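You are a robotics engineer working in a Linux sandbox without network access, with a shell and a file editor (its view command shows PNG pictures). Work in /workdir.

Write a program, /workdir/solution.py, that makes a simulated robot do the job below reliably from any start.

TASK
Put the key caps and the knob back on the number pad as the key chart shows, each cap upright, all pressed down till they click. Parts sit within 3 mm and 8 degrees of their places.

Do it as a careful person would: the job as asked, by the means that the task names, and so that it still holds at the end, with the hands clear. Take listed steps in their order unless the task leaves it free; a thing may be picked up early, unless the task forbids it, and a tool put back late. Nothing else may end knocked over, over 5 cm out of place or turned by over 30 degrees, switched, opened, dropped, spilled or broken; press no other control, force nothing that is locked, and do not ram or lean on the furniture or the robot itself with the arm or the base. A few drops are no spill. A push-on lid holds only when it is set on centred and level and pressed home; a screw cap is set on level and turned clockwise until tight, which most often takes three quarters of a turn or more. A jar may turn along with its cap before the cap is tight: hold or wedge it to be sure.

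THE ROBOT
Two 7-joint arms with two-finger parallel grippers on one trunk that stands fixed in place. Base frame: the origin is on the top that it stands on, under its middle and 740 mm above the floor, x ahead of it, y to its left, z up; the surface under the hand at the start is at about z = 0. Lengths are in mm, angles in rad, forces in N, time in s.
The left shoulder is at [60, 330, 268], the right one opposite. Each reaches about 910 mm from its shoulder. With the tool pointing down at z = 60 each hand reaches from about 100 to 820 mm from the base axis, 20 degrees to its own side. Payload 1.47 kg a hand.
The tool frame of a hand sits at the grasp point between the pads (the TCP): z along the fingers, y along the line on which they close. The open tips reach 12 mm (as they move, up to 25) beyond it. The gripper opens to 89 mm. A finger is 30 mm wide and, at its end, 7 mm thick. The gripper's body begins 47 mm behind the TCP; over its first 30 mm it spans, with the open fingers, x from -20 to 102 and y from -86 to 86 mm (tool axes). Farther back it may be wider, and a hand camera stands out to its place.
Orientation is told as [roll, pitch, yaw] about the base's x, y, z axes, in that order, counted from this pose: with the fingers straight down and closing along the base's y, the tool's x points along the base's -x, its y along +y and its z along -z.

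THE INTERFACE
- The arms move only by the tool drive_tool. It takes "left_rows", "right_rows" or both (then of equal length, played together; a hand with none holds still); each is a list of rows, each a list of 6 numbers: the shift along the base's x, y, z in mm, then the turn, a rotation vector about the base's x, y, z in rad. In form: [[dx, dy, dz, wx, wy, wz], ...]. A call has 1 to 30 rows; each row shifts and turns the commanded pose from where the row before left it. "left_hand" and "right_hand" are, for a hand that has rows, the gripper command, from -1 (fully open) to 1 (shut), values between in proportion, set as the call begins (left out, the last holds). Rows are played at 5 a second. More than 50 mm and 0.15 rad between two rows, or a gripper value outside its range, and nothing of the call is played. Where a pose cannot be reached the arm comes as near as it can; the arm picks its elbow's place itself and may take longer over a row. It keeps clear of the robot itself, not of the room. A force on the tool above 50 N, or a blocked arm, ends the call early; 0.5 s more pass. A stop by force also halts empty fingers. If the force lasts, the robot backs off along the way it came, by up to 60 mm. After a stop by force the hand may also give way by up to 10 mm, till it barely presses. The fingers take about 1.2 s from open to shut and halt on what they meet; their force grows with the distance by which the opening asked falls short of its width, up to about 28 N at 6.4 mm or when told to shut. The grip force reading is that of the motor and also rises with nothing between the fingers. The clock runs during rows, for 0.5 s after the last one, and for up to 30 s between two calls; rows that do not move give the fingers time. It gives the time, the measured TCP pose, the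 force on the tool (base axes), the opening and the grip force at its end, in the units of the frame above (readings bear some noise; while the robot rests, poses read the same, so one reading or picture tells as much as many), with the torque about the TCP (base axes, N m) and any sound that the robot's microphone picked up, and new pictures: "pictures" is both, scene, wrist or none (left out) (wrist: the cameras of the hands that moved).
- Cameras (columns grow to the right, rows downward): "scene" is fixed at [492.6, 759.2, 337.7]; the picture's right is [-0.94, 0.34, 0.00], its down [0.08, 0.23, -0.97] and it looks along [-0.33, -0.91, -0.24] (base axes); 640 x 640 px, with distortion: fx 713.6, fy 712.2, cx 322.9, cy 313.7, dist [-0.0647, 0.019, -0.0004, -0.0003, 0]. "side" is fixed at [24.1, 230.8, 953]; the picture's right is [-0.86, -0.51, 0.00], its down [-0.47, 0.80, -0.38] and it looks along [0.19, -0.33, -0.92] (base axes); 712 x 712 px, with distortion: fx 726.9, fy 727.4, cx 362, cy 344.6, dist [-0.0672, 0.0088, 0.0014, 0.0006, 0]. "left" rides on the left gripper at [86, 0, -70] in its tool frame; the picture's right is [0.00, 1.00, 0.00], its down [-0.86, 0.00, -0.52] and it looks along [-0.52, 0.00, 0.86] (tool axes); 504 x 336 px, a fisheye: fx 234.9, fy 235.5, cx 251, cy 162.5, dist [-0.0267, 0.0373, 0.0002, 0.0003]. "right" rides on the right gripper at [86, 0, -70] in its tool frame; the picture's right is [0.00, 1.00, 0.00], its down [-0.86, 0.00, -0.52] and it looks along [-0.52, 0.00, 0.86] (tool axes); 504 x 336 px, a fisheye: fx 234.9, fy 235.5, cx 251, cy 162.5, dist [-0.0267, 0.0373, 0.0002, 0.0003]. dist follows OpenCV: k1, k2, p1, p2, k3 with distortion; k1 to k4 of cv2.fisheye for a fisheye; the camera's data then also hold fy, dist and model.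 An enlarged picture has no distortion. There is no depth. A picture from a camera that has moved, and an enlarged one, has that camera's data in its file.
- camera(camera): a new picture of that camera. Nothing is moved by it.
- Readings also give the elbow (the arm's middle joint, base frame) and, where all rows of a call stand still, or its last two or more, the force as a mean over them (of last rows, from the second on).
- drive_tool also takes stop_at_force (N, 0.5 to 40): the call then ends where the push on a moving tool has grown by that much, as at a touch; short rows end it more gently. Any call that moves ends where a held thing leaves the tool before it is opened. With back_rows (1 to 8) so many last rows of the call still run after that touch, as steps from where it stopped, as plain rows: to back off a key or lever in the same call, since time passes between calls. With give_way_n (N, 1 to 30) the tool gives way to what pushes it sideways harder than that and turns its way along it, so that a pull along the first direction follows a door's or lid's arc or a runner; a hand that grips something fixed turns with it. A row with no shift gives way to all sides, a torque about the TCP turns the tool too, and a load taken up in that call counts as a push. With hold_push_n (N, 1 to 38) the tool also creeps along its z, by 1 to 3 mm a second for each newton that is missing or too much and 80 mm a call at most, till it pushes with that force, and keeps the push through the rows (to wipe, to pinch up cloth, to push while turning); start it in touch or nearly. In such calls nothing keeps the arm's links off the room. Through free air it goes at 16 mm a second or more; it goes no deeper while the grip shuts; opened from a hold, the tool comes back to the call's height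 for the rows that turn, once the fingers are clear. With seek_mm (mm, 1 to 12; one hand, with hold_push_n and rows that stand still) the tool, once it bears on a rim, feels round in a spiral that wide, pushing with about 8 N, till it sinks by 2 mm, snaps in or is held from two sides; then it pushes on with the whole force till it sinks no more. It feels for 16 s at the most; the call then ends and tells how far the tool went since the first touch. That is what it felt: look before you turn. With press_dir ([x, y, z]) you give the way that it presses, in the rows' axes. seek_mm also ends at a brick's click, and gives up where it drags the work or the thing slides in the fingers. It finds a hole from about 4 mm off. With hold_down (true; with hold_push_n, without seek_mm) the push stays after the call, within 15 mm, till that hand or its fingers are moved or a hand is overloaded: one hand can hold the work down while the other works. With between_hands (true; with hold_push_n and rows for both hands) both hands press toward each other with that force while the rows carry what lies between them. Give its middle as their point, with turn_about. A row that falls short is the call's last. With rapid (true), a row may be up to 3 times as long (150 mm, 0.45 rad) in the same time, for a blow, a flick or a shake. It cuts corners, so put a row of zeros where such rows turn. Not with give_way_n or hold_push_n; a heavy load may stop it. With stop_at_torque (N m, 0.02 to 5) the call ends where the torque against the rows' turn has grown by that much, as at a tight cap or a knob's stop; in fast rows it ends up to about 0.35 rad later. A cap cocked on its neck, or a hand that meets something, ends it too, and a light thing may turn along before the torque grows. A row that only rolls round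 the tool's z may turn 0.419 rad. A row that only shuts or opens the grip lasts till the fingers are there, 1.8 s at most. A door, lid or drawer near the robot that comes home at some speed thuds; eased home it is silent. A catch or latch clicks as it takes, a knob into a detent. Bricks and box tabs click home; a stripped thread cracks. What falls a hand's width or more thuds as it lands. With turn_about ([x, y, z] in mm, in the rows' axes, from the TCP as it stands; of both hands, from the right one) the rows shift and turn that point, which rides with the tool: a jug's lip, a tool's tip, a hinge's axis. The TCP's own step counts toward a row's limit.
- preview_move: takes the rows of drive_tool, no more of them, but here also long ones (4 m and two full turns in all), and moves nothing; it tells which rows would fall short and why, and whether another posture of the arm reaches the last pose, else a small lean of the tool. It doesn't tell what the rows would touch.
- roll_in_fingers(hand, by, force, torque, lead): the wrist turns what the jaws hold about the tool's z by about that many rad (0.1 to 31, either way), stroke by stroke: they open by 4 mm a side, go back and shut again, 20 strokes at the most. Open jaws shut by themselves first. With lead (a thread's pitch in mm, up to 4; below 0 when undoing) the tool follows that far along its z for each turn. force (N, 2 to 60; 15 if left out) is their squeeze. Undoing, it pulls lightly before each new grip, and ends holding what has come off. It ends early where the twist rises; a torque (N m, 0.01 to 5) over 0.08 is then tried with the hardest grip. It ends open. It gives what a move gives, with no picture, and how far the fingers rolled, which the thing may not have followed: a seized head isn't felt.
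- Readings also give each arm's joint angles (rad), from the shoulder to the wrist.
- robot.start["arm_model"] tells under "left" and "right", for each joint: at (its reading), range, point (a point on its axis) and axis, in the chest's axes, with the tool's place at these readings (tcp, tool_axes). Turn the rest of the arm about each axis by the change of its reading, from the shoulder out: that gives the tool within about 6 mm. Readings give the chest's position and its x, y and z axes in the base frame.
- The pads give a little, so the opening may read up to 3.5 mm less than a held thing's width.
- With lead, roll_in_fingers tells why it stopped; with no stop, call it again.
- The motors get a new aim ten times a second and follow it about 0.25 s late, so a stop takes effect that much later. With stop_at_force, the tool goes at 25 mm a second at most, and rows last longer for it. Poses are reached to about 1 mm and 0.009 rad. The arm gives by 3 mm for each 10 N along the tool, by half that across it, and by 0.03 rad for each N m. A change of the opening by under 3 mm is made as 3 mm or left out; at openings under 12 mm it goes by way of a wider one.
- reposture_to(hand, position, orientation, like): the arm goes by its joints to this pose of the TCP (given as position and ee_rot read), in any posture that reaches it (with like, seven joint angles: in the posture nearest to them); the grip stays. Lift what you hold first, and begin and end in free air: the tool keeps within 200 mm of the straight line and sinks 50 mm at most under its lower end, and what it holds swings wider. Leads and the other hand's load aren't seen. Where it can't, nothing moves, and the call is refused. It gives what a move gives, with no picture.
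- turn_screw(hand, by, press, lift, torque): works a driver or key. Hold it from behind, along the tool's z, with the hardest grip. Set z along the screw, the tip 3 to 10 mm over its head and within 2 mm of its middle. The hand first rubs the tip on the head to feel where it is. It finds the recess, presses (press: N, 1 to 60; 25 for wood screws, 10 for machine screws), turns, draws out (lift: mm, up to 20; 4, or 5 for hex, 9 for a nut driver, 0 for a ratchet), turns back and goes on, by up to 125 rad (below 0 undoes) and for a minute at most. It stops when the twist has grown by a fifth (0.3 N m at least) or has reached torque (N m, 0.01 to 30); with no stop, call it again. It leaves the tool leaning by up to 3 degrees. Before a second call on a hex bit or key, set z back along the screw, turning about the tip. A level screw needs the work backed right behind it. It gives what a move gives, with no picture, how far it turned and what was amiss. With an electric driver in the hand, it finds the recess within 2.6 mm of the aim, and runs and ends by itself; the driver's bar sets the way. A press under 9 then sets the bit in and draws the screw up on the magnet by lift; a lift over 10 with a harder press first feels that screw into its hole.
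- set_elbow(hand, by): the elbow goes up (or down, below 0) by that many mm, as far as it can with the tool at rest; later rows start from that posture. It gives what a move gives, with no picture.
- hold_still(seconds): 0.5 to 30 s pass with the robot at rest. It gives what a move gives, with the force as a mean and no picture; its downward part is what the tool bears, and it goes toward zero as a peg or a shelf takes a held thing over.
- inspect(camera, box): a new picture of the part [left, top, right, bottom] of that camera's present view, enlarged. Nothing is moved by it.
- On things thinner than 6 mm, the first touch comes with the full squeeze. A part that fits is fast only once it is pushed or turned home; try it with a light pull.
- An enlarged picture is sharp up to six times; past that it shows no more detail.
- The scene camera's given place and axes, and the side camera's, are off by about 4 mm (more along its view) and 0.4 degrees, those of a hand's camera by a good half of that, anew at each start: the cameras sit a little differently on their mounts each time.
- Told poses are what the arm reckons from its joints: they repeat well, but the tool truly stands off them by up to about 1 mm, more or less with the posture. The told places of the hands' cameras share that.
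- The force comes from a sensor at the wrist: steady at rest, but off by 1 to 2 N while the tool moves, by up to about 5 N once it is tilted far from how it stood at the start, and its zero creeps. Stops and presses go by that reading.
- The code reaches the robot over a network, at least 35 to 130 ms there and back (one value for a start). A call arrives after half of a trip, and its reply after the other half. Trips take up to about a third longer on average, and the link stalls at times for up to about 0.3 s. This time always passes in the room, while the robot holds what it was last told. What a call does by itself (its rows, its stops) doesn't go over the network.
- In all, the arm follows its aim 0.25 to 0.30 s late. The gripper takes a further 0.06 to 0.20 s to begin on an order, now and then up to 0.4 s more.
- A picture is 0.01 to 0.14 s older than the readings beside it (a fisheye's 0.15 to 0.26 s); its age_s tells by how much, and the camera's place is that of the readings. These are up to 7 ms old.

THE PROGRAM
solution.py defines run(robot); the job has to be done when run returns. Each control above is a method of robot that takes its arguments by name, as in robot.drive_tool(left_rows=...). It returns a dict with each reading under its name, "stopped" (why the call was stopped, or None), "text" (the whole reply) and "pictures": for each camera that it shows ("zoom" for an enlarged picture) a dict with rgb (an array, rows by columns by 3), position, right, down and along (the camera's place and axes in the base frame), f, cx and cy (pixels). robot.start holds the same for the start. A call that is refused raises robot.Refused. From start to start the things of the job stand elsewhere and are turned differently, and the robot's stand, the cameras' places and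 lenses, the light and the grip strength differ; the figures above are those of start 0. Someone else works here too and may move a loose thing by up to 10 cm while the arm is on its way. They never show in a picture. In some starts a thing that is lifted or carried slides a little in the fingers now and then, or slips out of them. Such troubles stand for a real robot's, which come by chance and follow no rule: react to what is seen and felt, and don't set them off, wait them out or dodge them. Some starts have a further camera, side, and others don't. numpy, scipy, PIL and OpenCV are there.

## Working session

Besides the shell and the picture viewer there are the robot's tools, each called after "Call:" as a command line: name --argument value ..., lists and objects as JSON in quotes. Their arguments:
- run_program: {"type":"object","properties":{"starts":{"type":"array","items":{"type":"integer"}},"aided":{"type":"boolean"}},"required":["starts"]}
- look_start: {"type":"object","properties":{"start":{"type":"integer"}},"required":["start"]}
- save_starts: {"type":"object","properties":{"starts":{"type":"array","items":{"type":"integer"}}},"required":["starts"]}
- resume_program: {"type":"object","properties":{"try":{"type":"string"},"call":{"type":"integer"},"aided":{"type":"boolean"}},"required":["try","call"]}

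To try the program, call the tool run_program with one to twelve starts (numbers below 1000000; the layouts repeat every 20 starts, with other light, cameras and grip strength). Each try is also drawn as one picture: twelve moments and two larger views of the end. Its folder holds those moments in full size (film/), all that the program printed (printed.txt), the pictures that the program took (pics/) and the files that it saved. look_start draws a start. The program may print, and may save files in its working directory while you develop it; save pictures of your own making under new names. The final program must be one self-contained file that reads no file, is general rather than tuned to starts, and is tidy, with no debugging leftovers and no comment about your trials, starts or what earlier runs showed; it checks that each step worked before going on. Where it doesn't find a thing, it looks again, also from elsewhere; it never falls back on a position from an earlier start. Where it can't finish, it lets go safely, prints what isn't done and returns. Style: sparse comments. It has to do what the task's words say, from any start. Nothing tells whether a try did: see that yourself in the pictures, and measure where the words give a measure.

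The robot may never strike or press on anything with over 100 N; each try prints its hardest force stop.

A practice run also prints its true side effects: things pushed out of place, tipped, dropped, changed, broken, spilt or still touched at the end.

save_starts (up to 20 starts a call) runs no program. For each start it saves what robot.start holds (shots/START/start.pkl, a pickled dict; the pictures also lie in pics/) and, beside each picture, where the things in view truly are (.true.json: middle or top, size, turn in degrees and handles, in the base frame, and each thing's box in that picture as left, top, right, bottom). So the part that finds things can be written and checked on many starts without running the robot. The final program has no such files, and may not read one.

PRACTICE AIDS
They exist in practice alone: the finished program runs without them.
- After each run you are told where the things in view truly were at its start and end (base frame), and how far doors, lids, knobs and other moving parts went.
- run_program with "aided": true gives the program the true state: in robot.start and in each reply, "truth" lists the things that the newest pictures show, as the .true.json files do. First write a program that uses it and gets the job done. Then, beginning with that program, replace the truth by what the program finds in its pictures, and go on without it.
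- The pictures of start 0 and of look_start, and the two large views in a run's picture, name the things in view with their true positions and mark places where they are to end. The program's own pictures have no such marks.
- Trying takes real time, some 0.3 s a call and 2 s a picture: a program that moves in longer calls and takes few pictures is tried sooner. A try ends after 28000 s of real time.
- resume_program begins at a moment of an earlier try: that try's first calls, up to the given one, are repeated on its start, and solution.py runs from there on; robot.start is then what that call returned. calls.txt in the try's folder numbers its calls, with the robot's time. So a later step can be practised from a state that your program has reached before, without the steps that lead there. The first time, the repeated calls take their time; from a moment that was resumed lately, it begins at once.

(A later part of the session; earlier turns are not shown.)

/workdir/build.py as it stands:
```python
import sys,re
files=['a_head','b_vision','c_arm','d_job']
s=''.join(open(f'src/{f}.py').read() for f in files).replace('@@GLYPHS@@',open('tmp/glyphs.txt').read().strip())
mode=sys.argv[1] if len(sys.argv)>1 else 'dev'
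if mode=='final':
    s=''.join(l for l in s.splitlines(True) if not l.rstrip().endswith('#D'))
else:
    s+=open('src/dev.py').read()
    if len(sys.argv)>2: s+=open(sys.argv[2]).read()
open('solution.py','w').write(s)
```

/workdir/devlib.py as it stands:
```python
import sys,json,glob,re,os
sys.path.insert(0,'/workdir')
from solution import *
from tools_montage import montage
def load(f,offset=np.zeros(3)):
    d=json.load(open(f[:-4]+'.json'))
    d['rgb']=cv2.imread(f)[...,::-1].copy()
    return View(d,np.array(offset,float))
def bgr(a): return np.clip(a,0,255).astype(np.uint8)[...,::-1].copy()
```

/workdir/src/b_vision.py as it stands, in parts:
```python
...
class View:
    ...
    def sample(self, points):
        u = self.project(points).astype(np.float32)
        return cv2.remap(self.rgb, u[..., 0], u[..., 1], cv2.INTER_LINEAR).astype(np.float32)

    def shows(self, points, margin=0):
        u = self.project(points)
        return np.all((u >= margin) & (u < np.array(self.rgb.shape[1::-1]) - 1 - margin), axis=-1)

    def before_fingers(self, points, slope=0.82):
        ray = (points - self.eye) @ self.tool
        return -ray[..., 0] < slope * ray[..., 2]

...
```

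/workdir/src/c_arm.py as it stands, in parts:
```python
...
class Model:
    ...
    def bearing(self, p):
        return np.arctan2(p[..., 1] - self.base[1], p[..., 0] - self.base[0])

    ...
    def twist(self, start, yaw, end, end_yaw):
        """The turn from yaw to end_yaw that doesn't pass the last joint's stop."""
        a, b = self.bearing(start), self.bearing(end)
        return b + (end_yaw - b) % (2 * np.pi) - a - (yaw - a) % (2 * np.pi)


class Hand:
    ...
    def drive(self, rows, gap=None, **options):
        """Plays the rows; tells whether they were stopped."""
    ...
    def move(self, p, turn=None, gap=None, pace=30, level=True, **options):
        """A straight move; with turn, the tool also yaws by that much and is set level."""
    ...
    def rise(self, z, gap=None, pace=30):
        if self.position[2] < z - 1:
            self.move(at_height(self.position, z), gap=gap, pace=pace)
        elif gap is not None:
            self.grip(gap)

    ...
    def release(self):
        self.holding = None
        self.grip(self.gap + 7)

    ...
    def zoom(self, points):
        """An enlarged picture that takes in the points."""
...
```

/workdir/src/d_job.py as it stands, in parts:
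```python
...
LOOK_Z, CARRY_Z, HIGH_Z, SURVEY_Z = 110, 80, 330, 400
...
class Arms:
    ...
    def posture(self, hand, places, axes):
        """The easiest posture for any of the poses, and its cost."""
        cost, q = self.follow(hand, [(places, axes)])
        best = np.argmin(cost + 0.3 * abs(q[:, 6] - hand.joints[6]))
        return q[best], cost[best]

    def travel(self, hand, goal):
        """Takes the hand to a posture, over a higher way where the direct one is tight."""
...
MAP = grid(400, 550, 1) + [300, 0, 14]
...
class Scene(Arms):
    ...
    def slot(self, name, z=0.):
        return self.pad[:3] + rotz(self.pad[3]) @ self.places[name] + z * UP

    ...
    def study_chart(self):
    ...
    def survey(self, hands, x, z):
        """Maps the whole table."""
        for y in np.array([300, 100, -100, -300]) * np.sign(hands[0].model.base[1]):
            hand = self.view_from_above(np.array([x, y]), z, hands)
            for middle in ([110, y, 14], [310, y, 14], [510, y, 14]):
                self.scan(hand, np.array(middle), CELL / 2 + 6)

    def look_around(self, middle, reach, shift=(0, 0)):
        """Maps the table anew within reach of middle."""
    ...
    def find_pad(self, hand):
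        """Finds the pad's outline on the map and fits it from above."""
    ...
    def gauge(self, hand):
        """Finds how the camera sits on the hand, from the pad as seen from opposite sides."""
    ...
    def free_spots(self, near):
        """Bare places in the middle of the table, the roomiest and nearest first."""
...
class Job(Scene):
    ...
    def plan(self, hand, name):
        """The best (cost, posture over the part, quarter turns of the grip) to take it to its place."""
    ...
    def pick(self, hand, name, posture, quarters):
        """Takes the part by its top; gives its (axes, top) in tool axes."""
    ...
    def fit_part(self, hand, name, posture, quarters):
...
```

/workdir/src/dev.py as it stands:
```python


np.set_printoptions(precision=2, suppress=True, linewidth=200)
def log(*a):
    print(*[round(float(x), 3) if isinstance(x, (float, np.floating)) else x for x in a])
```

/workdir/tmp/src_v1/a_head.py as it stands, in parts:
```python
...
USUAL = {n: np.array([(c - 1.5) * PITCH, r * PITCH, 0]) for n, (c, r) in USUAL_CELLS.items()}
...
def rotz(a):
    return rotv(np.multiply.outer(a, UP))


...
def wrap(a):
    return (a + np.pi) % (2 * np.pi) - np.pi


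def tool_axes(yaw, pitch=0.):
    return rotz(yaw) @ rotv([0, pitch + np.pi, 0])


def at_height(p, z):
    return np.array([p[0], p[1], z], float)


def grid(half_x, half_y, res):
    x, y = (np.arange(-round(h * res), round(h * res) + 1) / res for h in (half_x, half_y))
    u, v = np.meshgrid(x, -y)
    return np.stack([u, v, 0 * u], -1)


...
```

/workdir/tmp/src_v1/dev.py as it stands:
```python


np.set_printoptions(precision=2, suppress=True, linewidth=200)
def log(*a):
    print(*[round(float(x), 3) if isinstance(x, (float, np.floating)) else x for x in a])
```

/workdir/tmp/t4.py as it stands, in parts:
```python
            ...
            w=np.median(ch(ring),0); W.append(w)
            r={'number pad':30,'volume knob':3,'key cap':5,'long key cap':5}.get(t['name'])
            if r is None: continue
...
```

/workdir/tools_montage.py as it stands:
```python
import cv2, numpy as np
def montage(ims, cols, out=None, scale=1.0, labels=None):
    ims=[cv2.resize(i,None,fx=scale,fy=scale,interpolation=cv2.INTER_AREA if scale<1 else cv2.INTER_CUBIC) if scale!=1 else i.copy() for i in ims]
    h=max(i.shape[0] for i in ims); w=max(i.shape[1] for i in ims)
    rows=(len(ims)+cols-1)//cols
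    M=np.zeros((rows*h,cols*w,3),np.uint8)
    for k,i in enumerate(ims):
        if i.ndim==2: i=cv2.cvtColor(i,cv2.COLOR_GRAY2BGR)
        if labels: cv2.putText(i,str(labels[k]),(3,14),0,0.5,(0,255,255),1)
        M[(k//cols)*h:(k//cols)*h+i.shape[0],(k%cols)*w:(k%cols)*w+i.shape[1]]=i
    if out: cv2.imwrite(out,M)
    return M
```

```bash
cd /workdir && for s in 2 3 5 6; do echo "## $s"; grep -B3 -E "left the tool.*'\]" runs/014_start$s/printed.txt | cut -c1-170; grep -E "^== " runs/014_start$s/printed.txt | awk '{printf "%s:%s ", $2,substr($4,1,1)}'; echo;  grep -E "^  table" runs/014_start$s/printed.txt | awk '{printf "%s/%s ", $2,$5}'; echo; grep -E "^  held" runs/014_start$s/printed.txt | awk '{printf "%s ", $NF}'; echo; done; sed -n 1,200p exp4.py | head -70
```

```text
## 2
  table 0.436 z err 0.051 1 xy [-0.46  0.01]
  pad [-0.25 -0.4  -0.    0.  ] free z -0.353 -81.326 11 11
  held 2 0.972 [ 0.52  0.84 21.96] was [ 0.43 -0.04 21.96] free 0.973 [ 1.59  0.83 20.8 ] [ 0.21 -0.69 -0.05] gap 14.4
    ['stopped in row 1 (left hand): the held thing left the tool; the commanded pose is now the measured one'] [285.2  -7.5  68.7]
Esc:l Num:l /:l x:l -:l 7:l 8:l 9:l 5:l 1:l 2:l 3:l Del:l Num:l 4:r 6:r 2:l 2:l 2:l 2:l 2:l +:r Enter:r 0:l 0:l 0:l knob:l 
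0.526/0.262 0.536/0.151 0.479/0.209 0.436/0.151 0.636/0.251 0.436/0.051 0.336/-0.149 0.536/-0.149 0.536/-0.349 0.536/0.551 0.436/0.051 0.626/0.262 0.336/-0.349 0.636/0.151 0.926/0.262 0.936/-0.149 0.836/0.051 1.036/0.251 0.667/-0.179 0.736/-0.049 0.436/0.251 0.279/-0.194 
14.4 14.4 14.8 14.4 14.8 14.8 14.8 14.8 14.4 14.4 14.4 14.8 14.8 14.4 14.8 14.4 14.4 14.4 14.4 14.4 
## 3
gauged [ 1.9   0.88 -3.09] [351.17   5.68   0.    -1.76]
  look 4 4 0.992 [103.4  160.44  14.  ] [-1.11 -0.88  0.  ] 37.602
  table 0.059 z err 0.029 0 xy [ 0.8  -0.24]
    ['stopped in row 8 (right hand): the held thing left the tool; the commanded pose is now the measured one'] [206.8 108.1  80.3]
--
== Del fit_part right 2.155 [ 1.25  0.18  0.    2.18 -0.    0.78 -0.83] 2 666.5
  look Del Del 0.994 [210.07 121.55  14.06] [ 0.35 -0.98  0.  ] 29.479
  table 0.079 z err 0.009 2 xy [0.23 0.25]
    ['stopped in row 19 (right hand): the held thing left the tool; the commanded pose is now the measured one'] [311.5   2.6  80.2]
Esc:l Num:l /:l x:l -:l 7:l 8:l 9:l 5:l 1:l 2:l 3:l +:l Enter:l 0:l 4:r Del:r 6:r 4:r 6:r 4:r 6:r knob:r 
-0.053/0.14 0.247/-0.26 -0.153/-0.16 -0.153/-0.26 -0.153/0.14 -0.053/-0.06 -0.053/-0.06 -0.153/-0.26 -0.053/0.24 0.147/-0.16 0.147/0.14 -0.053/0.14 -0.253/-0.16 -0.253/-0.16 -0.053/-0.16 0.059/0.029 0.079/0.009 0.047/-0.06 0.147/0.24 0.247/0.24 0.082/-0.297 
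14.3 14.3 14.8 14.8 14.3 14.3 14.8 14.8 14.3 14.8 14.3 14.3 14.8 14.8 14.8 14.8 14.3 14.3 
## 5
== x fit_part right 1.104 [ 1.18  0.58  0.    1.58 -0.    0.98  1.02] 2 175.8
  look x x 0.995 [292.75 234.08  14.34] [-1.13  1.44 -0.  ] -80.952
  table 0.14 z err 0.148 4 xy [ 0.15 -0.28]
    ['stopped in row 4 (right hand): the held thing left the tool; the commanded pose is now the measured one'] [292.8 233.4  79.9]
--
  now 4 (np.float32(0.9742439), array([ 48.71, 206.11,  14.  ]), np.float64(1.6602124644565541)) [array([ 368.02, -125.82,   14.  ]), array([ 264.89, -147.29,   14.  ]), 
== knob fit_part right 1.359 [ 0.66  0.    0.    2.41 -0.    0.73 -2.48] 3.0 689.3
  table 0.479 z err 0.206 1 xy [-0.34  0.49]
    ['stopped in row 9 (right hand): the held thing left the tool; the commanded pose is now the measured one'] [346.7  -4.9  79.5]
Esc:r Num:r /:r x:r -:r 7:r 8:r 9:r 5:r 6:r 1:r 2:r 3:r Del:r 0:r x:r 4:r 4:r 4:r 4:r 4:r 4:r knob:r knob:l 
0.533/-0.245 0.34/0.248 0.24/-0.152 0.14/0.148 0.44/-0.252 0.54/0.048 0.34/-0.052 0.34/0.248 0.24/-0.152 0.14/-0.252 0.34/-0.252 0.14/-0.052 0.44/-0.052 0.34/-0.152 0.54/-0.052 0.54/-0.152 0.479/0.206 0.579/-0.194 
14.3 14.3 14.3 14.9 14.3 14.9 14.3 14.9 14.9 14.9 14.9 14.9 14.9 14.9 14.3 
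## 6
== - fit_part left 1.538 [ 1.08  0.58  0.    1.59 -0.    0.97  0.71] 1 138.2
  look - - 0.997 [ 347.12 -203.63   13.66] [-0.34  0.23 -0.  ] -20.179
  table -0.456 z err -0.056 0 xy [ 0.08 -0.17]
    ['stopped in row 8 (left hand): the held thing left the tool; the commanded pose is now the measured one'] [334.2 -84.2  80.2]
Esc:l Num:l /:l -:l 7:l 9:l 5:l 6:l 1:l 3:l +:l Enter:l 0:l Esc:l -:l x:r 8:r 4:r 2:r Del:r knob:r 
-0.341/0.129 -0.456/0.244 -0.056/0.244 -0.456/-0.056 -0.356/0.244 -0.156/0.244 -0.556/-0.256 -0.256/0.044 -0.356/-0.056 -0.256/0.244 -0.356/-0.156 -0.156/-0.556 -0.156/0.144 -0.456/-0.156 -0.356/-0.056 0.929/0.158 0.744/-0.156 0.644/-0.056 1.044/-0.256 0.744/0.144 0.779/0.106 
14.4 14.4 14.4 14.4 14.8 14.8 14.8 14.4 14.8 14.8 14.4 14.8 14.8 14.4 14.8 14.8 14.4 14.8 

def run(robot):
    job = Job(robot)
    job.chart = np.array([474.02, 10.09, -1.6, 0.5, 3.74]); job.chart_span = (CARD_LEFT, CARD_RIGHT)
    hand = job.hands[0]
    job.use(hand)
    name, top, yaw = '/', np.array([315., 156.7, 14]), np.radians(164)
    job.travel(hand, np.array([1.07, -0.4, -0.5, 2.76, -0.28, 0.75, 0.53]))
    for depth in (3.0, 2.5, 2.0, 1.6, 1.2):
        for cmd in (13.5, 12, 0):
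            hand.rise(85, gap=27)
            seen = job.check_part(hand, name, top, yaw)
            if seen is None:
                hand.look()
                return
            top, yaw = seen
            hand.move(at_height(top, 55), wrap(yaw + 4 * np.pi / 2 - hand.yaw))
            hand.move(at_height(top, 46))
            hand.feel_down(6, hand.tips - hand.table - 3)
            table = hand.tips
            z = table + 14 - depth + tip_reach(15)
            for _ in range(4):
                hand.move(at_height(top, z + 3))
                hand.move(at_height(top, z))
                if abs(hand.position[2] - z) < 0.25:
                    break
            z0 = hand.position[2]
            hand.grip(cmd)
            z1, g1, f1, ff = hand.position[2], hand.gap, hand.reading('force'), hand.reading('finger_force')
            log('RES depth', depth - (z0 - z), 'cmd', cmd, 'dz', z1 - z0, 'gap', g1, f1, ff, 'table', table, 'rot', hand.reading('ee_rot') * 1000, hand.position - top)
            if g1 > cmd + 0.3:
                hand.move(hand.position + 4 * UP)
                hand.drive(np.zeros((5, 6)))
                g2 = hand.gap
                view = hand.zoom(grid(20, 20, 1 / 20) + top)
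                s, n, R, t = read_cap(view, False, rotz(yaw), top + 4 * UP, 4)
                s, n, R, t = fit_legend(view, name, R, t, 0.2, 3)
                log('     lifted gap', g2, s, hand.axes.T @ (t - hand.position), np.degrees(rotvec(R))[:2])
                hand.move(at_height(hand.position, z0 + 0.3))
            hand.grip(27)
```

```bash
cd /workdir && python3 - <<'E'
from devlib import *
ims=[];labs=[]
def crop(d,p,n=3,half=22,last=None):
    fs=sorted(glob.glob(d+'/pics/*zoom.png'))
    out=[]
    for f in fs[last:]:
        v=load(f)
        if v.shows(np.array(p,float),40) and v.before_fingers(np.array(p,float)):
            ray=p-v.eye; dist=np.linalg.norm(ray); ray/=dist
            x=np.cross(ray,[0,0,1.]); x/=np.linalg.norm(x); y=np.cross(x,ray)
            g=grid(half,half,6)
            out.append((v.focal[0]/dist,bgr(v.sample(g[...,:1]*x+g[...,1:2]*y+p)),d[-6:]+f[-13:-9]))
    for r,im,l in sorted(out,key=lambda o:-o[0])[:n]: ims.append(im); labs.append(l+' %.1f'%r)
crop('runs/015_start5',np.array([223,-51,8.]),1,last=-4)
crop('runs/015_start6',np.array([315,130,8.]),4,last=-14)
crop('runs/014_start3',np.array([295,0,24.]),5,last=-70)
montage(ims,5,'tmp/m.png',1,labs)
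E
```

```text
(no output)
```

View /workdir/tmp/m.png

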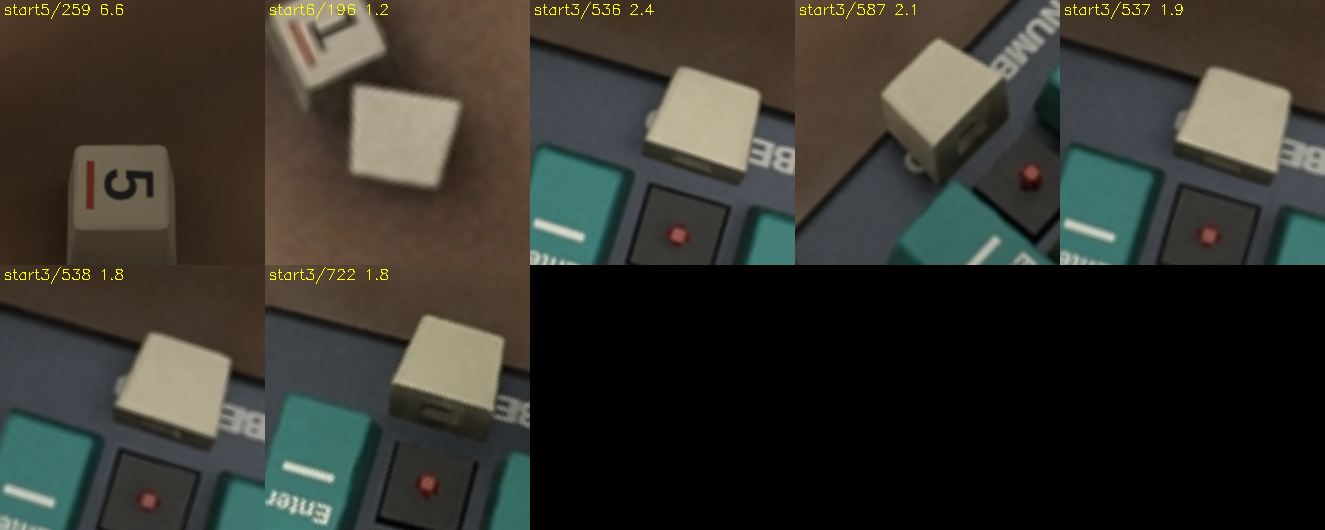

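```bash
cd /workdir && python3 -c "
import json;d=json.load(open('shots/0/pics/000_side.true.json'));print(json.dumps(d)[:900])"; cat runs/014_start1/pics/$(ls runs/014_start1/pics | grep json | sed -n 5p); python3 -c "
import cv2,glob;print(cv2.imread(sorted(glob.glob('runs/014_start1/pics/*zoom.png'))[5]).shape)"; for s in 1 3 4 6; do echo; echo $s; grep -E "^(== |gauged|chart)" runs/014_start$s/printed.txt | awk '{ if ($1=="==") printf "%s:%s ", $2,$NF; else print $0}' ; done
```

```text
{"time_s": 0.0, "things": [{"name": "number pad", "centre": [274.0, 2.0, 15.0], "size": [96.0, 142.0, 29.0], "yaw": -90.0, "tilt": 0, "foot_top_z": [0.0, 29.0], "box": [230, 340, 353, 446]}, {"name": "volume knob", "centre": [426.0, -72.0, 9.0], "size": [16.0, 16.0, 18.0], "yaw": 124.0, "tilt": 0, "foot_top_z": [0.0, 18.0], "box": [225, 293, 238, 308]}, {"name": "key cap", "centre": [373.0, -105.0, 7.0], "size": [18.0, 18.0, 14.0], "yaw": -57.0, "tilt": 0, "foot_top_z": [0.0, 14.0], "box": [268, 293, 281, 307]}, {"name": "key cap", "centre": [212.0, -107.0, 7.0], "size": [18.0, 18.0, 14.0], "yaw": -91.0, "tilt": 0, "foot_top_z": [0.0, 14.0], "box": [362, 342, 378, 360]}, {"name": "key cap", "centre": [313.0, 157.0, 7.0], "size": [18.0, 18.0, 14.0], "yaw": 164.0, "tilt": 0, "foot_top_z": [0.0, 14.0], "box": [195, 465, 214, 484]}, {"name": "key cap", "centre": [367.0, 191.0, 7.0], "size": 
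{"position": [210.7, 59.4, 380.9], "right": [-0.0042, 1.0, 0.0032], "down": [0.4999, -0.0006, 0.8661], "along": [0.8661, 0.0052, -0.4999], "f": 234.9, "cx": 251.0, "cy": 162.5, "fy": 235.5, "dist": [-0.0267, 0.0373, 0.0002, 0.0003], "model": "fisheye", "age_s": 0.221}(504, 504, 3)

1
chart 0.868 [443.99 292.96  -1.73   0.51   7.56]
Esc:30.6 gauged [-0.5  -0.35  4.14] [296.02  88.34   0.    -1.81]
Num:74.8 /:117.8 x:161.1 7:197.1 8:235.8 5:271.8 1:308.8 3:343.3 +:387.3 Enter:426.0 0:463.4 9:3.1 gauged [-0.04  1.03 -3.1 ] [296.38  89.86   0.    -1.81]
4:559.4 6:596.4 2:636.9 Del:674.2 -:516.7 knob:767.0 knob:791.5 
3
chart 0.906 [493.05  97.49  -1.44   0.51   1.64]
Esc:25.5 gauged [ 4.71  0.64 -4.04] [348.23   4.72   0.    -1.76]
Num:75.2 /:108.4 x:145.7 -:186.8 7:226.4 8:271.5 9:315.1 5:350.5 1:387.1 2:432.4 3:472.5 +:509.1 Enter:549.0 0:587.5 4:2.4 gauged [ 1.9   0.88 -3.09] [351.17   5.68   0.    -1.76]
Del:666.5 6:700.2 4:743.0 6:756.1 4:776.3 6:821.1 knob:861.9 
4
chart it found no way there; nothing moved
chart 0.918 [443.49  -4.12  -1.53   0.5    4.49]
Esc:32.5 gauged [ 1.01 -1.    2.21] [265.01 -16.49   0.    -1.48]
Num:70.8 /:110.7 x:150.2 -:183.2 7:217.8 9:258.1 5:293.9 1:335.2 2:366.7 3:398.2 Del:432.6 +:469.6 Enter:508.3 0:543.1 8:12.4 gauged [ 1.34  0.67 -0.29] [264.03 -16.83   0.    -1.48]
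4:628.5 6:665.2 
6
chart 0.926 [486.62  28.34  -1.5    0.5    3.7 ]
Esc:26.9 gauged [-1.72  1.28  1.78] [294.93   5.82   0.    -1.66]
Num:59.0 /:99.1 -:138.2 7:162.0 9:207.5 5:241.7 6:277.1 1:314.3 3:346.1 +:391.4 Enter:427.9 0:472.5 Esc:510.5 -:554.4 x:2.3 gauged [-0.22 -0.7  -1.85] [298.03   8.14   0.    -1.68]
8:638.9 4:676.3 2:710.5 Del:745.4 knob:780.8 
```

```bash
cd /workdir && cat > exp6.py <<'E'


import pickle


def run(robot):
    job = Job(robot)
    seed = int(abs(robot.start['left_position'][0]) * 10) % 1000
    rng = np.random.default_rng(seed)
    job.study_chart()
    job.survey(job.hands, 300, SURVEY_Z)
    hand = job.hands[0]
    def truth():
        t = robot.camera(camera='scene')['truth']
        t = t['things'] if isinstance(t, dict) else t
        return t
    known = truth()
    for t in known:
        c = np.array(t['centre'])
        if t['name'] == 'volume knob': job.loose['knob'] = 1., at_height(c, 18), 0.
        if t['name'] == 'long key cap': job.loose['+'] = 1., at_height(c, 14), np.radians(t['yaw'])
    if not job.find_pad(hand):
        return
    job.gauge(hand)
    easy = [n for n in USUAL if n in job.loose and job.plan(hand, n)[0] < 12]
    log(easy)
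    count = 4 + seed % 4
    seat = [n for n in easy if n not in ('knob', '+')][:count]
    for name in seat:
        for _ in range(2):
            try:
                job.fit_part(hand, name, *job.plan(hand, name)[1:])
                break
            except Trouble as trouble:
                log('TROUBLE', name, trouble)
                hand.release()
                job.look_around(job.pad_middle, 190)
                if name not in job.loose: break
    rest = [n for n in easy if n not in seat]
    rng.shuffle(rest)
    def ring(middle, z, half):
        out = []
        for a in (-2.3, -0.8, 0.8, 2.3):
            axes = tool_axes(hand.model.bearing(middle) + np.pi + np.array([a]))
            q, cost = job.posture(hand, at_height(middle, z), axes)
            if cost > 60:
                log('   no view', a, cost); continue
            try:
                job.travel(hand, q)
            except Trouble as t:
                log('   no view', a, t); continue
            out.append(hand.zoom(grid(half, half, 1 / half) + middle))
        return [dict(v.__dict__) for v in out]
    for i, name in enumerate(rest):
        try:
            held = job.pick(hand, name, *job.plan(hand, name)[1:])
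            on_pad = i % 5 not in (1, 3)
            if on_pad:
                spot = job.pad[:3] + rotz(job.pad[3]) @ np.array([rng.uniform(-38, 38), rng.uniform(-55, 65), 0])
            else:
                spot = job.free_spots(hand.position)[0]
            hand.move(at_height(hand.position, 100), pace=15)
            yaw = job.pad[3] + rng.integers(4) * np.pi / 2 + rng.normal() * 0.3
            if abs(wrap(yaw - hand.model.bearing(spot))) < 0.8: yaw += np.pi
            hand.move(at_height(spot, 100), hand.model.twist(hand.position, hand.yaw, spot, yaw), pace=25)
            pitch = rng.choice([0, 0.5, 0.9]) if on_pad else rng.choice([0.6, 0.9])
            rows = np.tile(np.r_[0, 0, (-20 if on_pad else -25), hand.axes[:, 1] * pitch] / 7, (7, 1))
            hand.drive(rows)
            d = rng.normal(size=2); d *= 8 / np.linalg.norm(d)
            hand.holding = None
            hand.drive(np.tile(np.r_[d, 0, 0, 0, 0], (3, 1)), hand.gap + 12)
            hand.rise(LOOK_Z, gap=89)
            now = truth()
            moved = [t for t in now if min(np.linalg.norm(np.subtract(t['centre'], k['centre'])) for k in known) > 4
                     and not any(np.linalg.norm(np.subtract(t['centre'], job.slot(n, 25))) < 2.5 for n in job.seated)]
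            known = now
            log('drop', i, name, on_pad, pitch, spot, [(t['centre'], t['yaw'], t['tilt']) for t in moved])
            target = np.array(moved[0]['centre']) if len(moved) == 1 else at_height(spot, 25 if on_pad else 8)
            wide = ring(at_height(job.pad_middle, 25), 170, 80) if on_pad else []
            close = ring(target + np.r_[rng.normal(size=2) * 3, 0], LOOK_Z, 32 if len(moved) == 1 else 50)
            pickle.dump(dict(name=name, moved=moved, things=now, pad=job.pad, seated=job.seated, loose=job.loose, wide=wide,
                             close=close, target=target, foreign=job.foreign), open(f'drop{i}.pkl', 'wb'))
            job.foreign[np.linalg.norm((MAP - target)[..., :2], axis=-1) < 22] = True
        except Trouble as trouble:
            log('TROUBLE', name, trouble)
            hand.release()
E
python3 build.py dev exp6.py
```

```text
(no output)
```

Call:
run_program --starts '[7,8,9,12,14,17]' --aided true

```text
start 7: the program ran to its end; ended at 662 s after 418 calls; force stops 0; side effects: none; picture: runs/016_start7/film.png
truly, at the start (base frame, mm): number pad middle [344.0, -20.0, 15.0], turned -79.0 degrees; volume knob middle [436.0, -184.0, 9.0], turned -162.0 degrees; key cap middle [406.0, -113.0, 7.0], turned -98.0 degrees; key cap middle [236.0, -44.0, 7.0], turned -91.0 degrees; key cap middle [457.0, 152.0, 7.0], turned -80.0 degrees; key cap middle [367.0, 246.0, 7.0], turned -97.0 degrees; key cap middle [235.0, -130.0, 7.0], turned 1.0 degrees; key cap middle [140.0, -140.0, 7.0], turned -30.0 degrees; key cap middle [358.0, 140.0, 7.0], turned -177.0 degrees; key cap middle [205.0, 17.0, 7.0], turned -67.0 degrees; long key cap middle [461.0, -234.0, 7.0], turned -101.0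 degrees; key cap middle [260.0, 255.0, 7.0], turned -89.0 degrees; key cap middle [194.0, -83.0, 7.0], turned 33.0 degrees; key cap middle [237.0, 210.0, 7.0], turned 131.0 degrees; key cap middle [385.0, 101.0, 7.0], turned -89.0 degrees; key cap middle [318.0, 111.0, 7.0], turned 137.0 degrees
truly, at the end (base frame, mm): number pad middle [344.0, -19.0, 15.0], turned -78.0 degrees; volume knob middle [436.0, -184.0, 9.0], turned -162.0 degrees; key cap middle [391.0, 19.0, 25.0], turned -79.0 degrees; key cap middle [369.0, 15.0, 25.0], turned -78.0 degrees; key cap middle [373.0, -4.0, 25.0], turned -77.0 degrees; key cap middle [377.0, -22.0, 25.0], turned -78.0 degrees; key cap middle [458.0, -11.0, 7.0], turned -110.0 degrees; key cap middle [158.0, -215.0, 7.0], turned 40.0 degrees; key cap middle [244.0, 9.0, 8.0], turned -15.0 degrees; key cap middle [335.0, -54.0, 25.0], turned -164.0 degrees; long key cap middle [455.0, -306.0, 7.0], turned -123.0 degrees; key cap middle [260.0, 255.0, 7.0], turned -89.0 degrees; key cap middle [94.0, -49.0, 8.0], turned -10.0 degrees; key cap middle [237.0, 210.0, 7.0], turned 131.0 degrees; key cap middle [312.0, -6.0, 27.0], turned -70.0 degrees; key cap middle [300.0, -117.0, 7.0], turned -47.0 degrees
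0.    0.73 -0.8 ] [ 0.65  0.02  0.27  2.39 -0.    0.73 -0.8 ]
   reposture off [ 0.93  0.02  0.    2.39 -0.    0.73  0.8 ] [ 0.66  0.02  0.27  2.39 -0.01  0.74  0.81]
   reposture off [ 0.93  0.02  0.    2.39 -0.    0.73  2.3 ] [ 0.67  0.02  0.26  2.39 -0.    0.73  2.3 ]
  look - - 0.998 [ 234.73 -128.76   14.24] [ 1.76  3.55 -0.  ] 1.343
  table 0.24 z err -0.052 1 xy [ 0.07 -0.34]
drop 5 - True 0.9 [404.29 -29.97   0.21] [([458.0, -11.0, 7.0], -110.0, 0)]
   reposture off [ 0.89  0.    0.    2.21 -0.    0.93 -2.3 ] [ 0.51  0.    0.38  2.21  0.    0.93 -2.31]
   reposture off [ 0.89  0.    0.    2.21 -0.    0.93 -0.8 ] [ 0.51  0.    0.38  2.21  0.    0.92 -0.8 ]
   reposture off [ 0.89  0.    0.    2.21 -0.    0.93  0.8 ] [ 0.5   0.    0.38  2.21 -0.    0.93  0.8 ]
   reposture off [ 0.89  0.    0.    2.21 -0.    0.93  2.3 ] [ 0.5   0.    0.39  2.21 -0.    0.93  2.3 ]
  look 5 5 0.997 [194.56 -82.36  14.24] [ 2.67  2.52 -0.  ] 33.654
  table 0.263 z err 0.125 0 xy [ 0.34 -0.54]
drop 6 5 False 0.6 [200. -80.  14.] [([94.0, -49.0, 8.0], -10.0, 97)]
   no view -2.3 152.845
   no view -0.8 128.945
   no view 2.3 128.756
  look 2 2 0.995 [318.96 111.82  14.24] [0.8  3.46 0.  ] 136.94
  table 0.163 z err -0.175 0 xy [ 0.24 -0.22]
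drop 7 2 True 0.0 [298.41 -63.06   0.21] [([300.0, -117.0, 7.0], -47.0, 180)]
   reposture off [ 0.89  0.    0.    2.21 -0.    0.93  0.8 ] [0.63 0.01 0.26 2.21 0.   0.93 0.8 ]
   reposture off [ 0.89  0.    0.    2.21 -0.    0.93  2.3 ] [0.62 0.   0.26 2.21 0.   0.92 2.3 ]
  look 7 7 0.997 [ 140.28 -139.19   14.24] [2.68 3.53 0.  ] -29.822
  table 0.063 z err 0.025 2 xy [ 1.02 -0.01]
drop 8 7 False 0.6 [ 185. -140.   14.] [([158.0, -215.0, 7.0], 40.0, 0)]
   no view -0.8 146.622
   route 2 38.073 15
  look Enter Enter 0.984 [ 395.4  -234.53   14.24] [1.1  2.83 0.  ] -128.787
  table 0.163 z err 0.225 0 xy [-0.2   0.63]
drop 9 Enter True 0.0 [319.22 -15.25   0.21] []
   reposture off [ 0.92  0.04  0.    2.37 -0.    0.74 -2.3 ] [ 0.59  0.04  0.33  2.37 -0.02  0.74 -2.28]
   reposture off [ 0.92  0.04  0.    2.37 -0.    0.74 -0.8 ] [ 0.62  0.04  0.3   2.37 -0.02  0.74 -0.79]
   reposture off [ 0.92  0.04  0.    2.37 -0.    0.74  0.8 ] [ 0.64  0.04  0.28  2.37 -0.02  0.74  0.81]
   reposture off [ 0.92  0.04  0.    2.37 -0.    0.74  2.3 ] [ 0.67  0.04  0.26  2.37 -0.01  0.74  2.31]
  look 3 3 0.996 [ 346.93 -118.14   14.24] [ 1.49  3.21 -0.  ] 156.691
  table 0.24 z err 0.148 0 xy [-0.13 -0.56]
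drop 10 3 True 0.0 [333.28 -20.09   0.21] []

start 8: the program ran to its end; ended at 24 s after 23 calls; force stops 0; side effects: none; picture: runs/016_start8/film.png
truly, at the start (base frame, mm): number pad middle [336.0, 6.0, 15.0], turned -95.0 degrees; volume knob middle [338.0, -119.0, 9.0], turned 88.0 degrees; key cap middle [376.0, -85.0, 7.0], turned 16.0 degrees; key cap middle [262.0, -118.0, 7.0], turned -87.0 degrees; key cap middle [352.0, 140.0, 7.0], turned 149.0 degrees; key cap middle [428.0, 198.0, 7.0], turned -106.0 degrees; key cap middle [409.0, -164.0, 7.0], turned -166.0 degrees; key cap middle [288.0, -228.0, 7.0], turned -19.0 degrees; key cap middle [291.0, 146.0, 7.0], turned 177.0 degrees; key cap middle [220.0, 51.0, 7.0], turned -71.0 degrees; long key cap middle [402.0, -279.0, 7.0], turned -36.0 degrees; key cap middle [222.0, 195.0, 7.0], turned -137.0 degrees; key cap middle [310.0, -165.0, 7.0], turned -37.0 degrees; key cap middle [364.0, 225.0, 7.0], turned 122.0 degrees; key cap middle [442.0, 54.0, 7.0], turned -98.0 degrees; key cap middle [327.0, 95.0, 7.0], turned -167.0 degrees
truly, at the end (base frame, mm): number pad middle [336.0, 6.0, 15.0], turned -95.0 degrees; volume knob middle [338.0, -119.0, 9.0], turned 88.0 degrees; key cap middle [376.0, -85.0, 7.0], turned 16.0 degrees; key cap middle [262.0, -118.0, 7.0], turned -87.0 degrees; key cap middle [352.0, 140.0, 7.0], turned 149.0 degrees; key cap middle [428.0, 198.0, 7.0], turned -106.0 degrees; key cap middle [409.0, -164.0, 7.0], turned -166.0 degrees; key cap middle [288.0, -228.0, 7.0], turned -19.0 degrees; key cap middle [291.0, 146.0, 7.0], turned 177.0 degrees; key cap middle [220.0, 51.0, 7.0], turned -71.0 degrees; long key cap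 middle [402.0, -279.0, 7.0], turned -36.0 degrees; key cap middle [222.0, 195.0, 7.0], turned -137.0 degrees; key cap middle [310.0, -165.0, 7.0], turned -37.0 degrees; key cap middle [364.0, 225.0, 7.0], turned 122.0 degrees; key cap middle [442.0, 54.0, 7.0], turned -98.0 degrees; key cap middle [327.0, 95.0, 7.0], turned -167.0 degrees
chart 0.921 [473.09  85.18  -1.51   0.52   2.52]
read 0.963 []
   above [  70. -307.  290.] left the camera cannot get there
pad 23.596 [0, 0] [  75.29 -310.23    0.      1.02]

start 9: the program ran to its end; ended at 679 s after 430 calls; force stops 0; side effects: none; picture: runs/016_start9/film.png
truly, at the start (base frame, mm): number pad middle [340.0, -22.0, 15.0], turned -75.0 degrees; volume knob middle [427.0, -184.0, 9.0], turned 159.0 degrees; key cap middle [341.0, -133.0, 7.0], turned -103.0 degrees; key cap middle [199.0, -69.0, 7.0], turned -43.0 degrees; key cap middle [437.0, 161.0, 7.0], turned 170.0 degrees; key cap middle [409.0, 256.0, 7.0], turned 63.0 degrees; key cap middle [258.0, -214.0, 7.0], turned -149.0 degrees; key cap middle [262.0, -168.0, 7.0], turned -35.0 degrees; key cap middle [311.0, 149.0, 7.0], turned -142.0 degrees; key cap middle [228.0, 35.0, 7.0], turned -68.0 degrees; long key cap middle [408.0, -134.0, 7.0], turned -87.0 degrees; key cap middle [154.0, 218.0, 7.0], turned 60.0 degrees; key cap middle [202.0, -180.0, 7.0], turned 14.0 degrees; key cap middle [178.0, 154.0, 7.0], turned -88.0 degrees; key cap middle [377.0, 82.0, 7.0], turned 49.0 degrees; key cap middle [238.0, 90.0, 7.0], turned -175.0 degrees
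truly, at the end (base frame, mm): number pad middle [340.0, -22.0, 15.0], turned -74.0 degrees; volume knob middle [394.0, -92.0, 9.0], turned 16.0 degrees; key cap middle [384.0, 20.0, 25.0], turned -74.0 degrees; key cap middle [363.0, 15.0, 25.0], turned -74.0 degrees; key cap middle [368.0, -4.0, 25.0], turned -75.0 degrees; key cap middle [373.0, -22.0, 25.0], turned -73.0 degrees; key cap middle [233.0, -248.0, 7.0], turned 33.0 degrees; key cap middle [397.0, -116.0, 8.0], turned 68.0 degrees; key cap middle [356.0, -90.0, 8.0], turned -62.0 degrees; key cap middle [181.0, 83.0, 8.0], turned 85.0 degrees; long key cap middle [409.0, -135.0, 7.0], turned -85.0 degrees; key cap middle [154.0, 218.0, 7.0], turned 60.0 degrees; key cap middle [280.0, -246.0, 7.0], turned 110.0 degrees; key cap middle [178.0, 154.0, 7.0], turned -88.0 degrees; key cap middle [383.0, 100.0, 7.0], turned 100.0 degrees; key cap middle [307.0, 45.0, 8.0], turned -82.0 degrees
.31 -0.32]
  pad [ 0.22 -0.14 -0.    0.  ] free z -0.808 -74.6 15 15
  held x 0.977 [-0.45  0.3  21.96] was [ 0.29 -0.47 21.96] free 0.977 [-0.54  0.29 22.06] [-0.    0.03  0.03] gap 14.7
  set (0, 0) [ 0.41 -0.49 24.63] True [ 0.41 -0.69 20.33] home 21.586 [ 0.1 -0.1  0.3]
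  stands x 0.994 [-0.42  0.35 -0.  ] 2.087
    ['heard: snap'] [373.8 -23.   56.6]
  press 0.851 -0.349 [-2.6  2.5 10.3] True
  look 5 5 0.997 [ 201.21 -178.82   14.44] [-1.82 -0.83  0.  ] 13.672
  table 0.64 z err -0.152 2 xy [-0.11  0.42]
drop 0 5 True 0.9 [302.62 -56.01   0.71] [([253.0, -217.0, 7.0], -162.0, 0), ([278.0, -247.0, 7.0], 107.0, 180)]
   route 2 42.778 15
  look - - 0.997 [ 252.86 -216.52   14.44] [-6.49 -3.97  0.  ] -162.028
  table 0.563 z err -0.175 0 xy [0.14 0.02]
drop 1 - False 0.9 [ 185. -155.   14.] [([233.0, -248.0, 7.0], 33.0, 0)]
   route 2 4.183 15
  look Enter Enter 0.984 [ 381.67 -252.31   14.48] [-2.41 -0.99  0.  ] -134.379
  table 0.44 z err -0.152 0 xy [0.53 0.01]
drop 2 Enter True 0.9 [362.78  -9.21   0.71] [([383.0, 100.0, 7.0], 100.0, 0)]
  look 9 9 0.996 [228.73  35.6   14.44] [ 0.04 -0.77  0.  ] -67.871
  table 0.563 z err -0.075 0 xy [ 0.17 -0.2 ]
drop 3 9 False 0.9 [215.  25.  14.] [([181.0, 83.0, 8.0], 85.0, 97)]
  look 7 7 0.995 [ 261.72 -166.92   14.48] [-0.93 -0.31 -0.  ] -35.354
  table 0.763 z err 0.025 1 xy [-0.62  0.22]
drop 4 7 True 0.5 [392.57 -41.76   0.71] [([397.0, -102.0, 8.0], 73.0, 97)]
  look 0 0 0.999 [ 275.42 -275.67   14.53] [-1.11 -0.37  0.  ] -109.419
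  table 0.429 z err 0.158 1 xy [0.18 0.77]
drop 5 0 True 0.9 [382.98 -26.54   0.71] [([397.0, -112.0, 8.0], 64.0, 97)]
  look 3 3 0.998 [ 245.   -118.08   14.48] [-1.27 -0.44  0.  ] 174.333
  table 0.74 z err 0.048 0 xy [0.   0.08]
drop 6 3 False 0.9 [ 245. -125.   14.] []
  look 8 8 0.997 [311.95 150.15  14.53] [-0.49 -1.18 -0.  ] -141.847
  table 0.475 z err -0.287 0 xy [0.45 0.25]
drop 7 8 True 0.5 [355.16 -48.5    0.71] [([356.0, -90.0, 8.0], -62.0, 97)]
  look 2 2 0.994 [238.82  91.17  14.5 ] [-0.04 -0.76  0.  ] -175.088
  table 0.463 z err -0.075 0 xy [-0.12  0.73]
drop 8 2 False 0.9 [260.  85.  14.] [([307.0, 45.0, 8.0], -82.0, 97)]
  table 0.682 z err 0.003 0 xy [0.25 0.54]
drop 9 knob True 0.0 [376.17 -49.79   0.71] [([394.0, -92.0, 9.0], 16.0, 180)]
  look + + 0.998 [ 409.44 -134.92   14.5 ] [ 1.44 -0.92 -0.  ] -84.669
TROUBLE + the fingers did not get down beside it
  look 1 1 0.456 [383.31  85.3   14.5 ] [4.62 2.15 0.  ] 65.006
TROUBLE 1 it is not where it was seen

start 12: the program ran to its end; ended at 25 s after 23 calls; force stops 0; side effects: none; picture: runs/016_start12/film.png
truly, at the start (base frame, mm): number pad middle [289.0, -24.0, 15.0], turned -98.0 degrees; volume knob middle [343.0, -125.0, 9.0], turned 108.0 degrees; key cap middle [292.0, -146.0, 7.0], turned -110.0 degrees; key cap middle [144.0, -70.0, 7.0], turned -64.0 degrees; key cap middle [340.0, 165.0, 7.0], turned -165.0 degrees; key cap middle [301.0, 146.0, 7.0], turned -113.0 degrees; key cap middle [273.0, -217.0, 7.0], turned 165.0 degrees; key cap middle [137.0, -118.0, 7.0], turned -30.0 degrees; key cap middle [294.0, 187.0, 7.0], turned 177.0 degrees; key cap middle [176.0, 59.0, 7.0], turned -87.0 degrees; long key cap middle [376.0, -235.0, 7.0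], turned -86.0 degrees; key cap middle [61.0, 124.0, 7.0], turned -108.0 degrees; key cap middle [202.0, -175.0, 7.0], turned -7.0 degrees; key cap middle [288.0, 101.0, 7.0], turned -82.0 degrees; key cap middle [330.0, 71.0, 7.0], turned -39.0 degrees; key cap middle [124.0, 17.0, 7.0], turned 156.0 degrees
truly, at the end (base frame, mm): number pad middle [289.0, -24.0, 15.0], turned -98.0 degrees; volume knob middle [343.0, -125.0, 9.0], turned 108.0 degrees; key cap middle [292.0, -146.0, 7.0], turned -110.0 degrees; key cap middle [144.0, -70.0, 7.0], turned -64.0 degrees; key cap middle [340.0, 165.0, 7.0], turned -165.0 degrees; key cap middle [301.0, 146.0, 7.0], turned -113.0 degrees; key cap middle [273.0, -217.0, 7.0], turned 165.0 degrees; key cap middle [137.0, -118.0, 7.0], turned -30.0 degrees; key cap middle [294.0, 187.0, 7.0], turned 177.0 degrees; key cap middle [176.0, 59.0, 7.0], turned -87.0 degrees; long key cap middle [376.0, -235.0, 7.0], turned -86.0 degrees; key cap middle [61.0, 124.0, 7.0], turned -108.0 degrees; key cap middle [202.0, -175.0, 7.0], turned -7.0 degrees; key cap middle [288.0, 101.0, 7.0], turned -82.0 degrees; key cap middle [330.0, 71.0, 7.0], turned -39.0 degrees; key cap middle [124.0, 17.0, 7.0], turned 156.0 degrees
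chart 0.905 [418.01 126.55  -1.36   0.5    5.26]
read 0.965 []
   above [  72. -302.  290.] left the camera cannot get there
pad 22.811 [0, 0] [  77.24 -305.32    0.      1.01]

start 14: the program ran to its end; ended at 571 s after 386 calls; force stops 0; side effects: none; picture: runs/016_start14/film.png
truly, at the start (base frame, mm): number pad middle [325.0, -15.0, 15.0], turned -97.0 degrees; volume knob middle [380.0, -176.0, 9.0], turned 85.0 degrees; key cap middle [423.0, -113.0, 7.0], turned -78.0 degrees; key cap middle [203.0, -37.0, 7.0], turned -77.0 degrees; key cap middle [425.0, 170.0, 7.0], turned 142.0 degrees; key cap middle [433.0, 129.0, 7.0], turned -134.0 degrees; key cap middle [339.0, -162.0, 7.0], turned 153.0 degrees; key cap middle [215.0, -180.0, 7.0], turned -22.0 degrees; key cap middle [211.0, 117.0, 7.0], turned -152.0 degrees; key cap middle [328.0, 135.0, 7.0], turned -77.0 degrees; long key cap middle [370.0, -287.0, 7.0], turned -79.0 degrees; key cap middle [122.0, 72.0, 7.0], turned 162.0 degrees; key cap middle [338.0, -117.0, 7.0], turned 5.0 degrees; key cap middle [333.0, 227.0, 7.0], turned -164.0 degrees; key cap middle [378.0, 133.0, 7.0], turned -102.0 degrees; key cap middle [341.0, 97.0, 7.0], turned 156.0 degrees
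truly, at the end (base frame, mm): number pad middle [325.0, -15.0, 15.0], turned -97.0 degrees; volume knob middle [380.0, -176.0, 9.0], turned 85.0 degrees; key cap middle [381.0, 7.0, 25.0], turned -97.0 degrees; key cap middle [360.0, 9.0, 25.0], turned -98.0 degrees; key cap middle [357.0, -10.0, 25.0], turned -97.0 degrees; key cap middle [355.0, -28.0, 25.0], turned -97.0 degrees; key cap middle [430.0, -125.0, 8.0], turned -156.0 degrees; key cap middle [234.0, -242.0, 7.0], turned -139.0 degrees; key cap middle [211.0, 117.0, 7.0], turned -152.0 degrees; key cap middle [361.0, 69.0, 7.0], turned 171.0 degrees; long key cap middle [424.0, -220.0, 7.0], turned -79.0 degrees; key cap middle [122.0, 72.0, 7.0], turned 162.0 degrees; key cap middle [397.0, -114.0, 8.0], turned 43.0 degrees; key cap middle [403.0, 74.0, 7.0], turned 80.0 degrees; key cap middle [336.0, 50.0, 7.0], turned 114.0 degrees; key cap middle [442.0, 210.0, 8.0], turned -66.0 degrees
opped in row 14 (left hand): the held thing left the tool; the commanded pose is now the measured one'] [348.8  49.8  99.7]
TROUBLE 6 stopped in row 14 (left hand): the held thing left the tool; the commanded pose is now the measured one
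  look 0 0 0.998 [ 205.74 -101.9    14.35] [-2.49  0.34 -0.  ] -122.838
  table 0.455 z err -0.267 2 xy [0.06 0.4 ]
drop 1 0 False 0.9 [200. -95.  14.] [([360.0, 9.0, 25.0], -98.0, 0), ([357.0, -10.0, 25.0], -97.0, 0), ([403.0, 74.0, 7.0], 80.0, 0)]
  look 3 3 0.995 [287.83 -98.02  14.35] [-3.36  0.48 -0.  ] -155.695
  table 0.247 z err 0.04 1 xy [ 0.27 -0.88]
drop 2 3 True 0.0 [329.87 -41.45   0.21] []
  look 1 1 0.997 [377.24 133.95  14.35] [-4.24 -0.46  0.  ] -102.179
  table 0.375 z err 0.213 3 xy [-0.24 -0.25]
drop 3 1 False 0.9 [275. 100.  14.] [([336.0, 50.0, 7.0], 114.0, 180)]
  look - - 0.997 [ 338.93 -160.13   14.35] [-4.08  1.37  0.  ] 152.816
  table 0.455 z err 0.033 0 xy [-0.23 -0.07]
drop 4 - True 0.5 [287.65 -39.16   0.21] [([408.0, -113.0, 8.0], 118.0, 97)]
  look + + 0.998 [ 370.23 -285.59   14.35] [ 0.23  1.41 -0.  ] -79.408
  table 0.247 z err 0.14 2 xy [-0.03  0.19]
TROUBLE + the grip missed
  look 2 2 0.993 [340.74  99.    14.35] [-3.56  0.14  0.  ] 156.345
  table 0.147 z err -0.26 1 xy [-0.64 -0.3 ]
drop 6 2 False 0.6 [395. 100.  14.] [([424.0, -220.0, 7.0], -79.0, 0), ([442.0, 210.0, 8.0], -66.0, 97)]
TROUBLE knob it is not where it was seen
  look 9 9 0.996 [327.11 136.28  14.35] [-4.06 -0.62 -0.  ] -76.617
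  table 0.175 z err 0.113 0 xy [-0.21  0.52]
drop 8 9 False 0.6 [275. 100.  14.] [([361.0, 69.0, 7.0], 171.0, 180)]
  look 5 5 0.996 [ 338.72 -114.44   14.31] [-3.37  1.63  0.  ] 5.057
  table 0.247 z err 0.04 1 xy [ 0.28 -0.86]
    ['stopped in row 4 (left hand): the held thing left the tool; the commanded pose is now the measured one'] [350.3 -39.4  99.8]
TROUBLE 5 stopped in row 4 (left hand): the held thing left the tool; the commanded pose is now the measured one
  look Enter Enter 0.983 [ 327.6  -210.45   14.27] [-5.11  0.6  -0.  ] -76.561
  table 0.255 z err 0.033 0 xy [-0.   -0.65]
drop 10 Enter True 0.9 [280.94 -44.78   0.21] [([430.0, -125.0, 8.0], -156.0, 97), ([397.0, -114.0, 8.0], 43.0, 97)]
   reposture off [ 0.92 -0.05  0.    2.28 -0.    0.92  2.3 ] [ 0.64 -0.05  0.28  2.27  0.02  0.92  2.29]
  look 7 7 0.995 [ 214.7  -178.55   14.26] [-3.45  1.25 -0.  ] -21.911
  table 0.155 z err 0.233 0 xy [0.3  0.55]
drop 11 7 False 0.9 [ 245. -155.   14.] [([234.0, -242.0, 7.0], -139.0, 0)]

start 17: the program ran to its end; ended at 27 s after 25 calls; force stops 0; side effects: none; picture: runs/016_start17/film.png
truly, at the start (base frame, mm): number pad middle [293.0, -4.0, 15.0], turned -115.0 degrees; volume knob middle [401.0, -143.0, 9.0], turned 78.0 degrees; key cap middle [430.0, 8.0, 7.0], turned -51.0 degrees; key cap middle [146.0, -43.0, 7.0], turned -66.0 degrees; key cap middle [427.0, 121.0, 7.0], turned 155.0 degrees; key cap middle [247.0, 215.0, 7.0], turned -97.0 degrees; key cap middle [422.0, -89.0, 7.0], turned -151.0 degrees; key cap middle [345.0, -127.0, 7.0], turned 23.0 degrees; key cap middle [365.0, 113.0, 7.0], turned 171.0 degrees; key cap middle [293.0, 105.0, 7.0], turned -59.0 degrees; long key cap middle [370.0,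 -232.0, 7.0], turned -91.0 degrees; key cap middle [157.0, 201.0, 7.0], turned -100.0 degrees; key cap middle [415.0, -51.0, 7.0], turned 5.0 degrees; key cap middle [384.0, 167.0, 7.0], turned 176.0 degrees; key cap middle [422.0, 71.0, 7.0], turned -58.0 degrees; key cap middle [177.0, 52.0, 7.0], turned -156.0 degrees
truly, at the end (base frame, mm): number pad middle [293.0, -4.0, 15.0], turned -115.0 degrees; volume knob middle [401.0, -143.0, 9.0], turned 78.0 degrees; key cap middle [430.0, 8.0, 7.0], turned -51.0 degrees; key cap middle [146.0, -43.0, 7.0], turned -66.0 degrees; key cap middle [427.0, 121.0, 7.0], turned 155.0 degrees; key cap middle [247.0, 215.0, 7.0], turned -97.0 degrees; key cap middle [422.0, -89.0, 7.0], turned -151.0 degrees; key cap middle [345.0, -127.0, 7.0], turned 23.0 degrees; key cap middle [365.0, 113.0, 7.0], turned 171.0 degrees; key cap middle [293.0, 105.0, 7.0], turned -59.0 degrees; long key cap middle [370.0, -232.0, 7.0], turned -91.0 degrees; key cap middle [157.0, 201.0, 7.0], turned -100.0 degrees; key cap middle [415.0, -51.0, 7.0], turned 5.0 degrees; key cap middle [384.0, 167.0, 7.0], turned 176.0 degrees; key cap middle [422.0, 71.0, 7.0], turned -58.0 degrees; key cap middle [177.0, 52.0, 7.0], turned -156.0 degrees
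chart 0.855 [489.38 166.36  -1.67   0.5    7.33]
read 0.967 []
pad 15.973 [0, 0] [551.12 -97.98   0.     1.41]
   above [  68. -306.  290.] left the camera cannot get there
pad 22.997 [0, 0] [  73.67 -308.52    0.      1.15]
```

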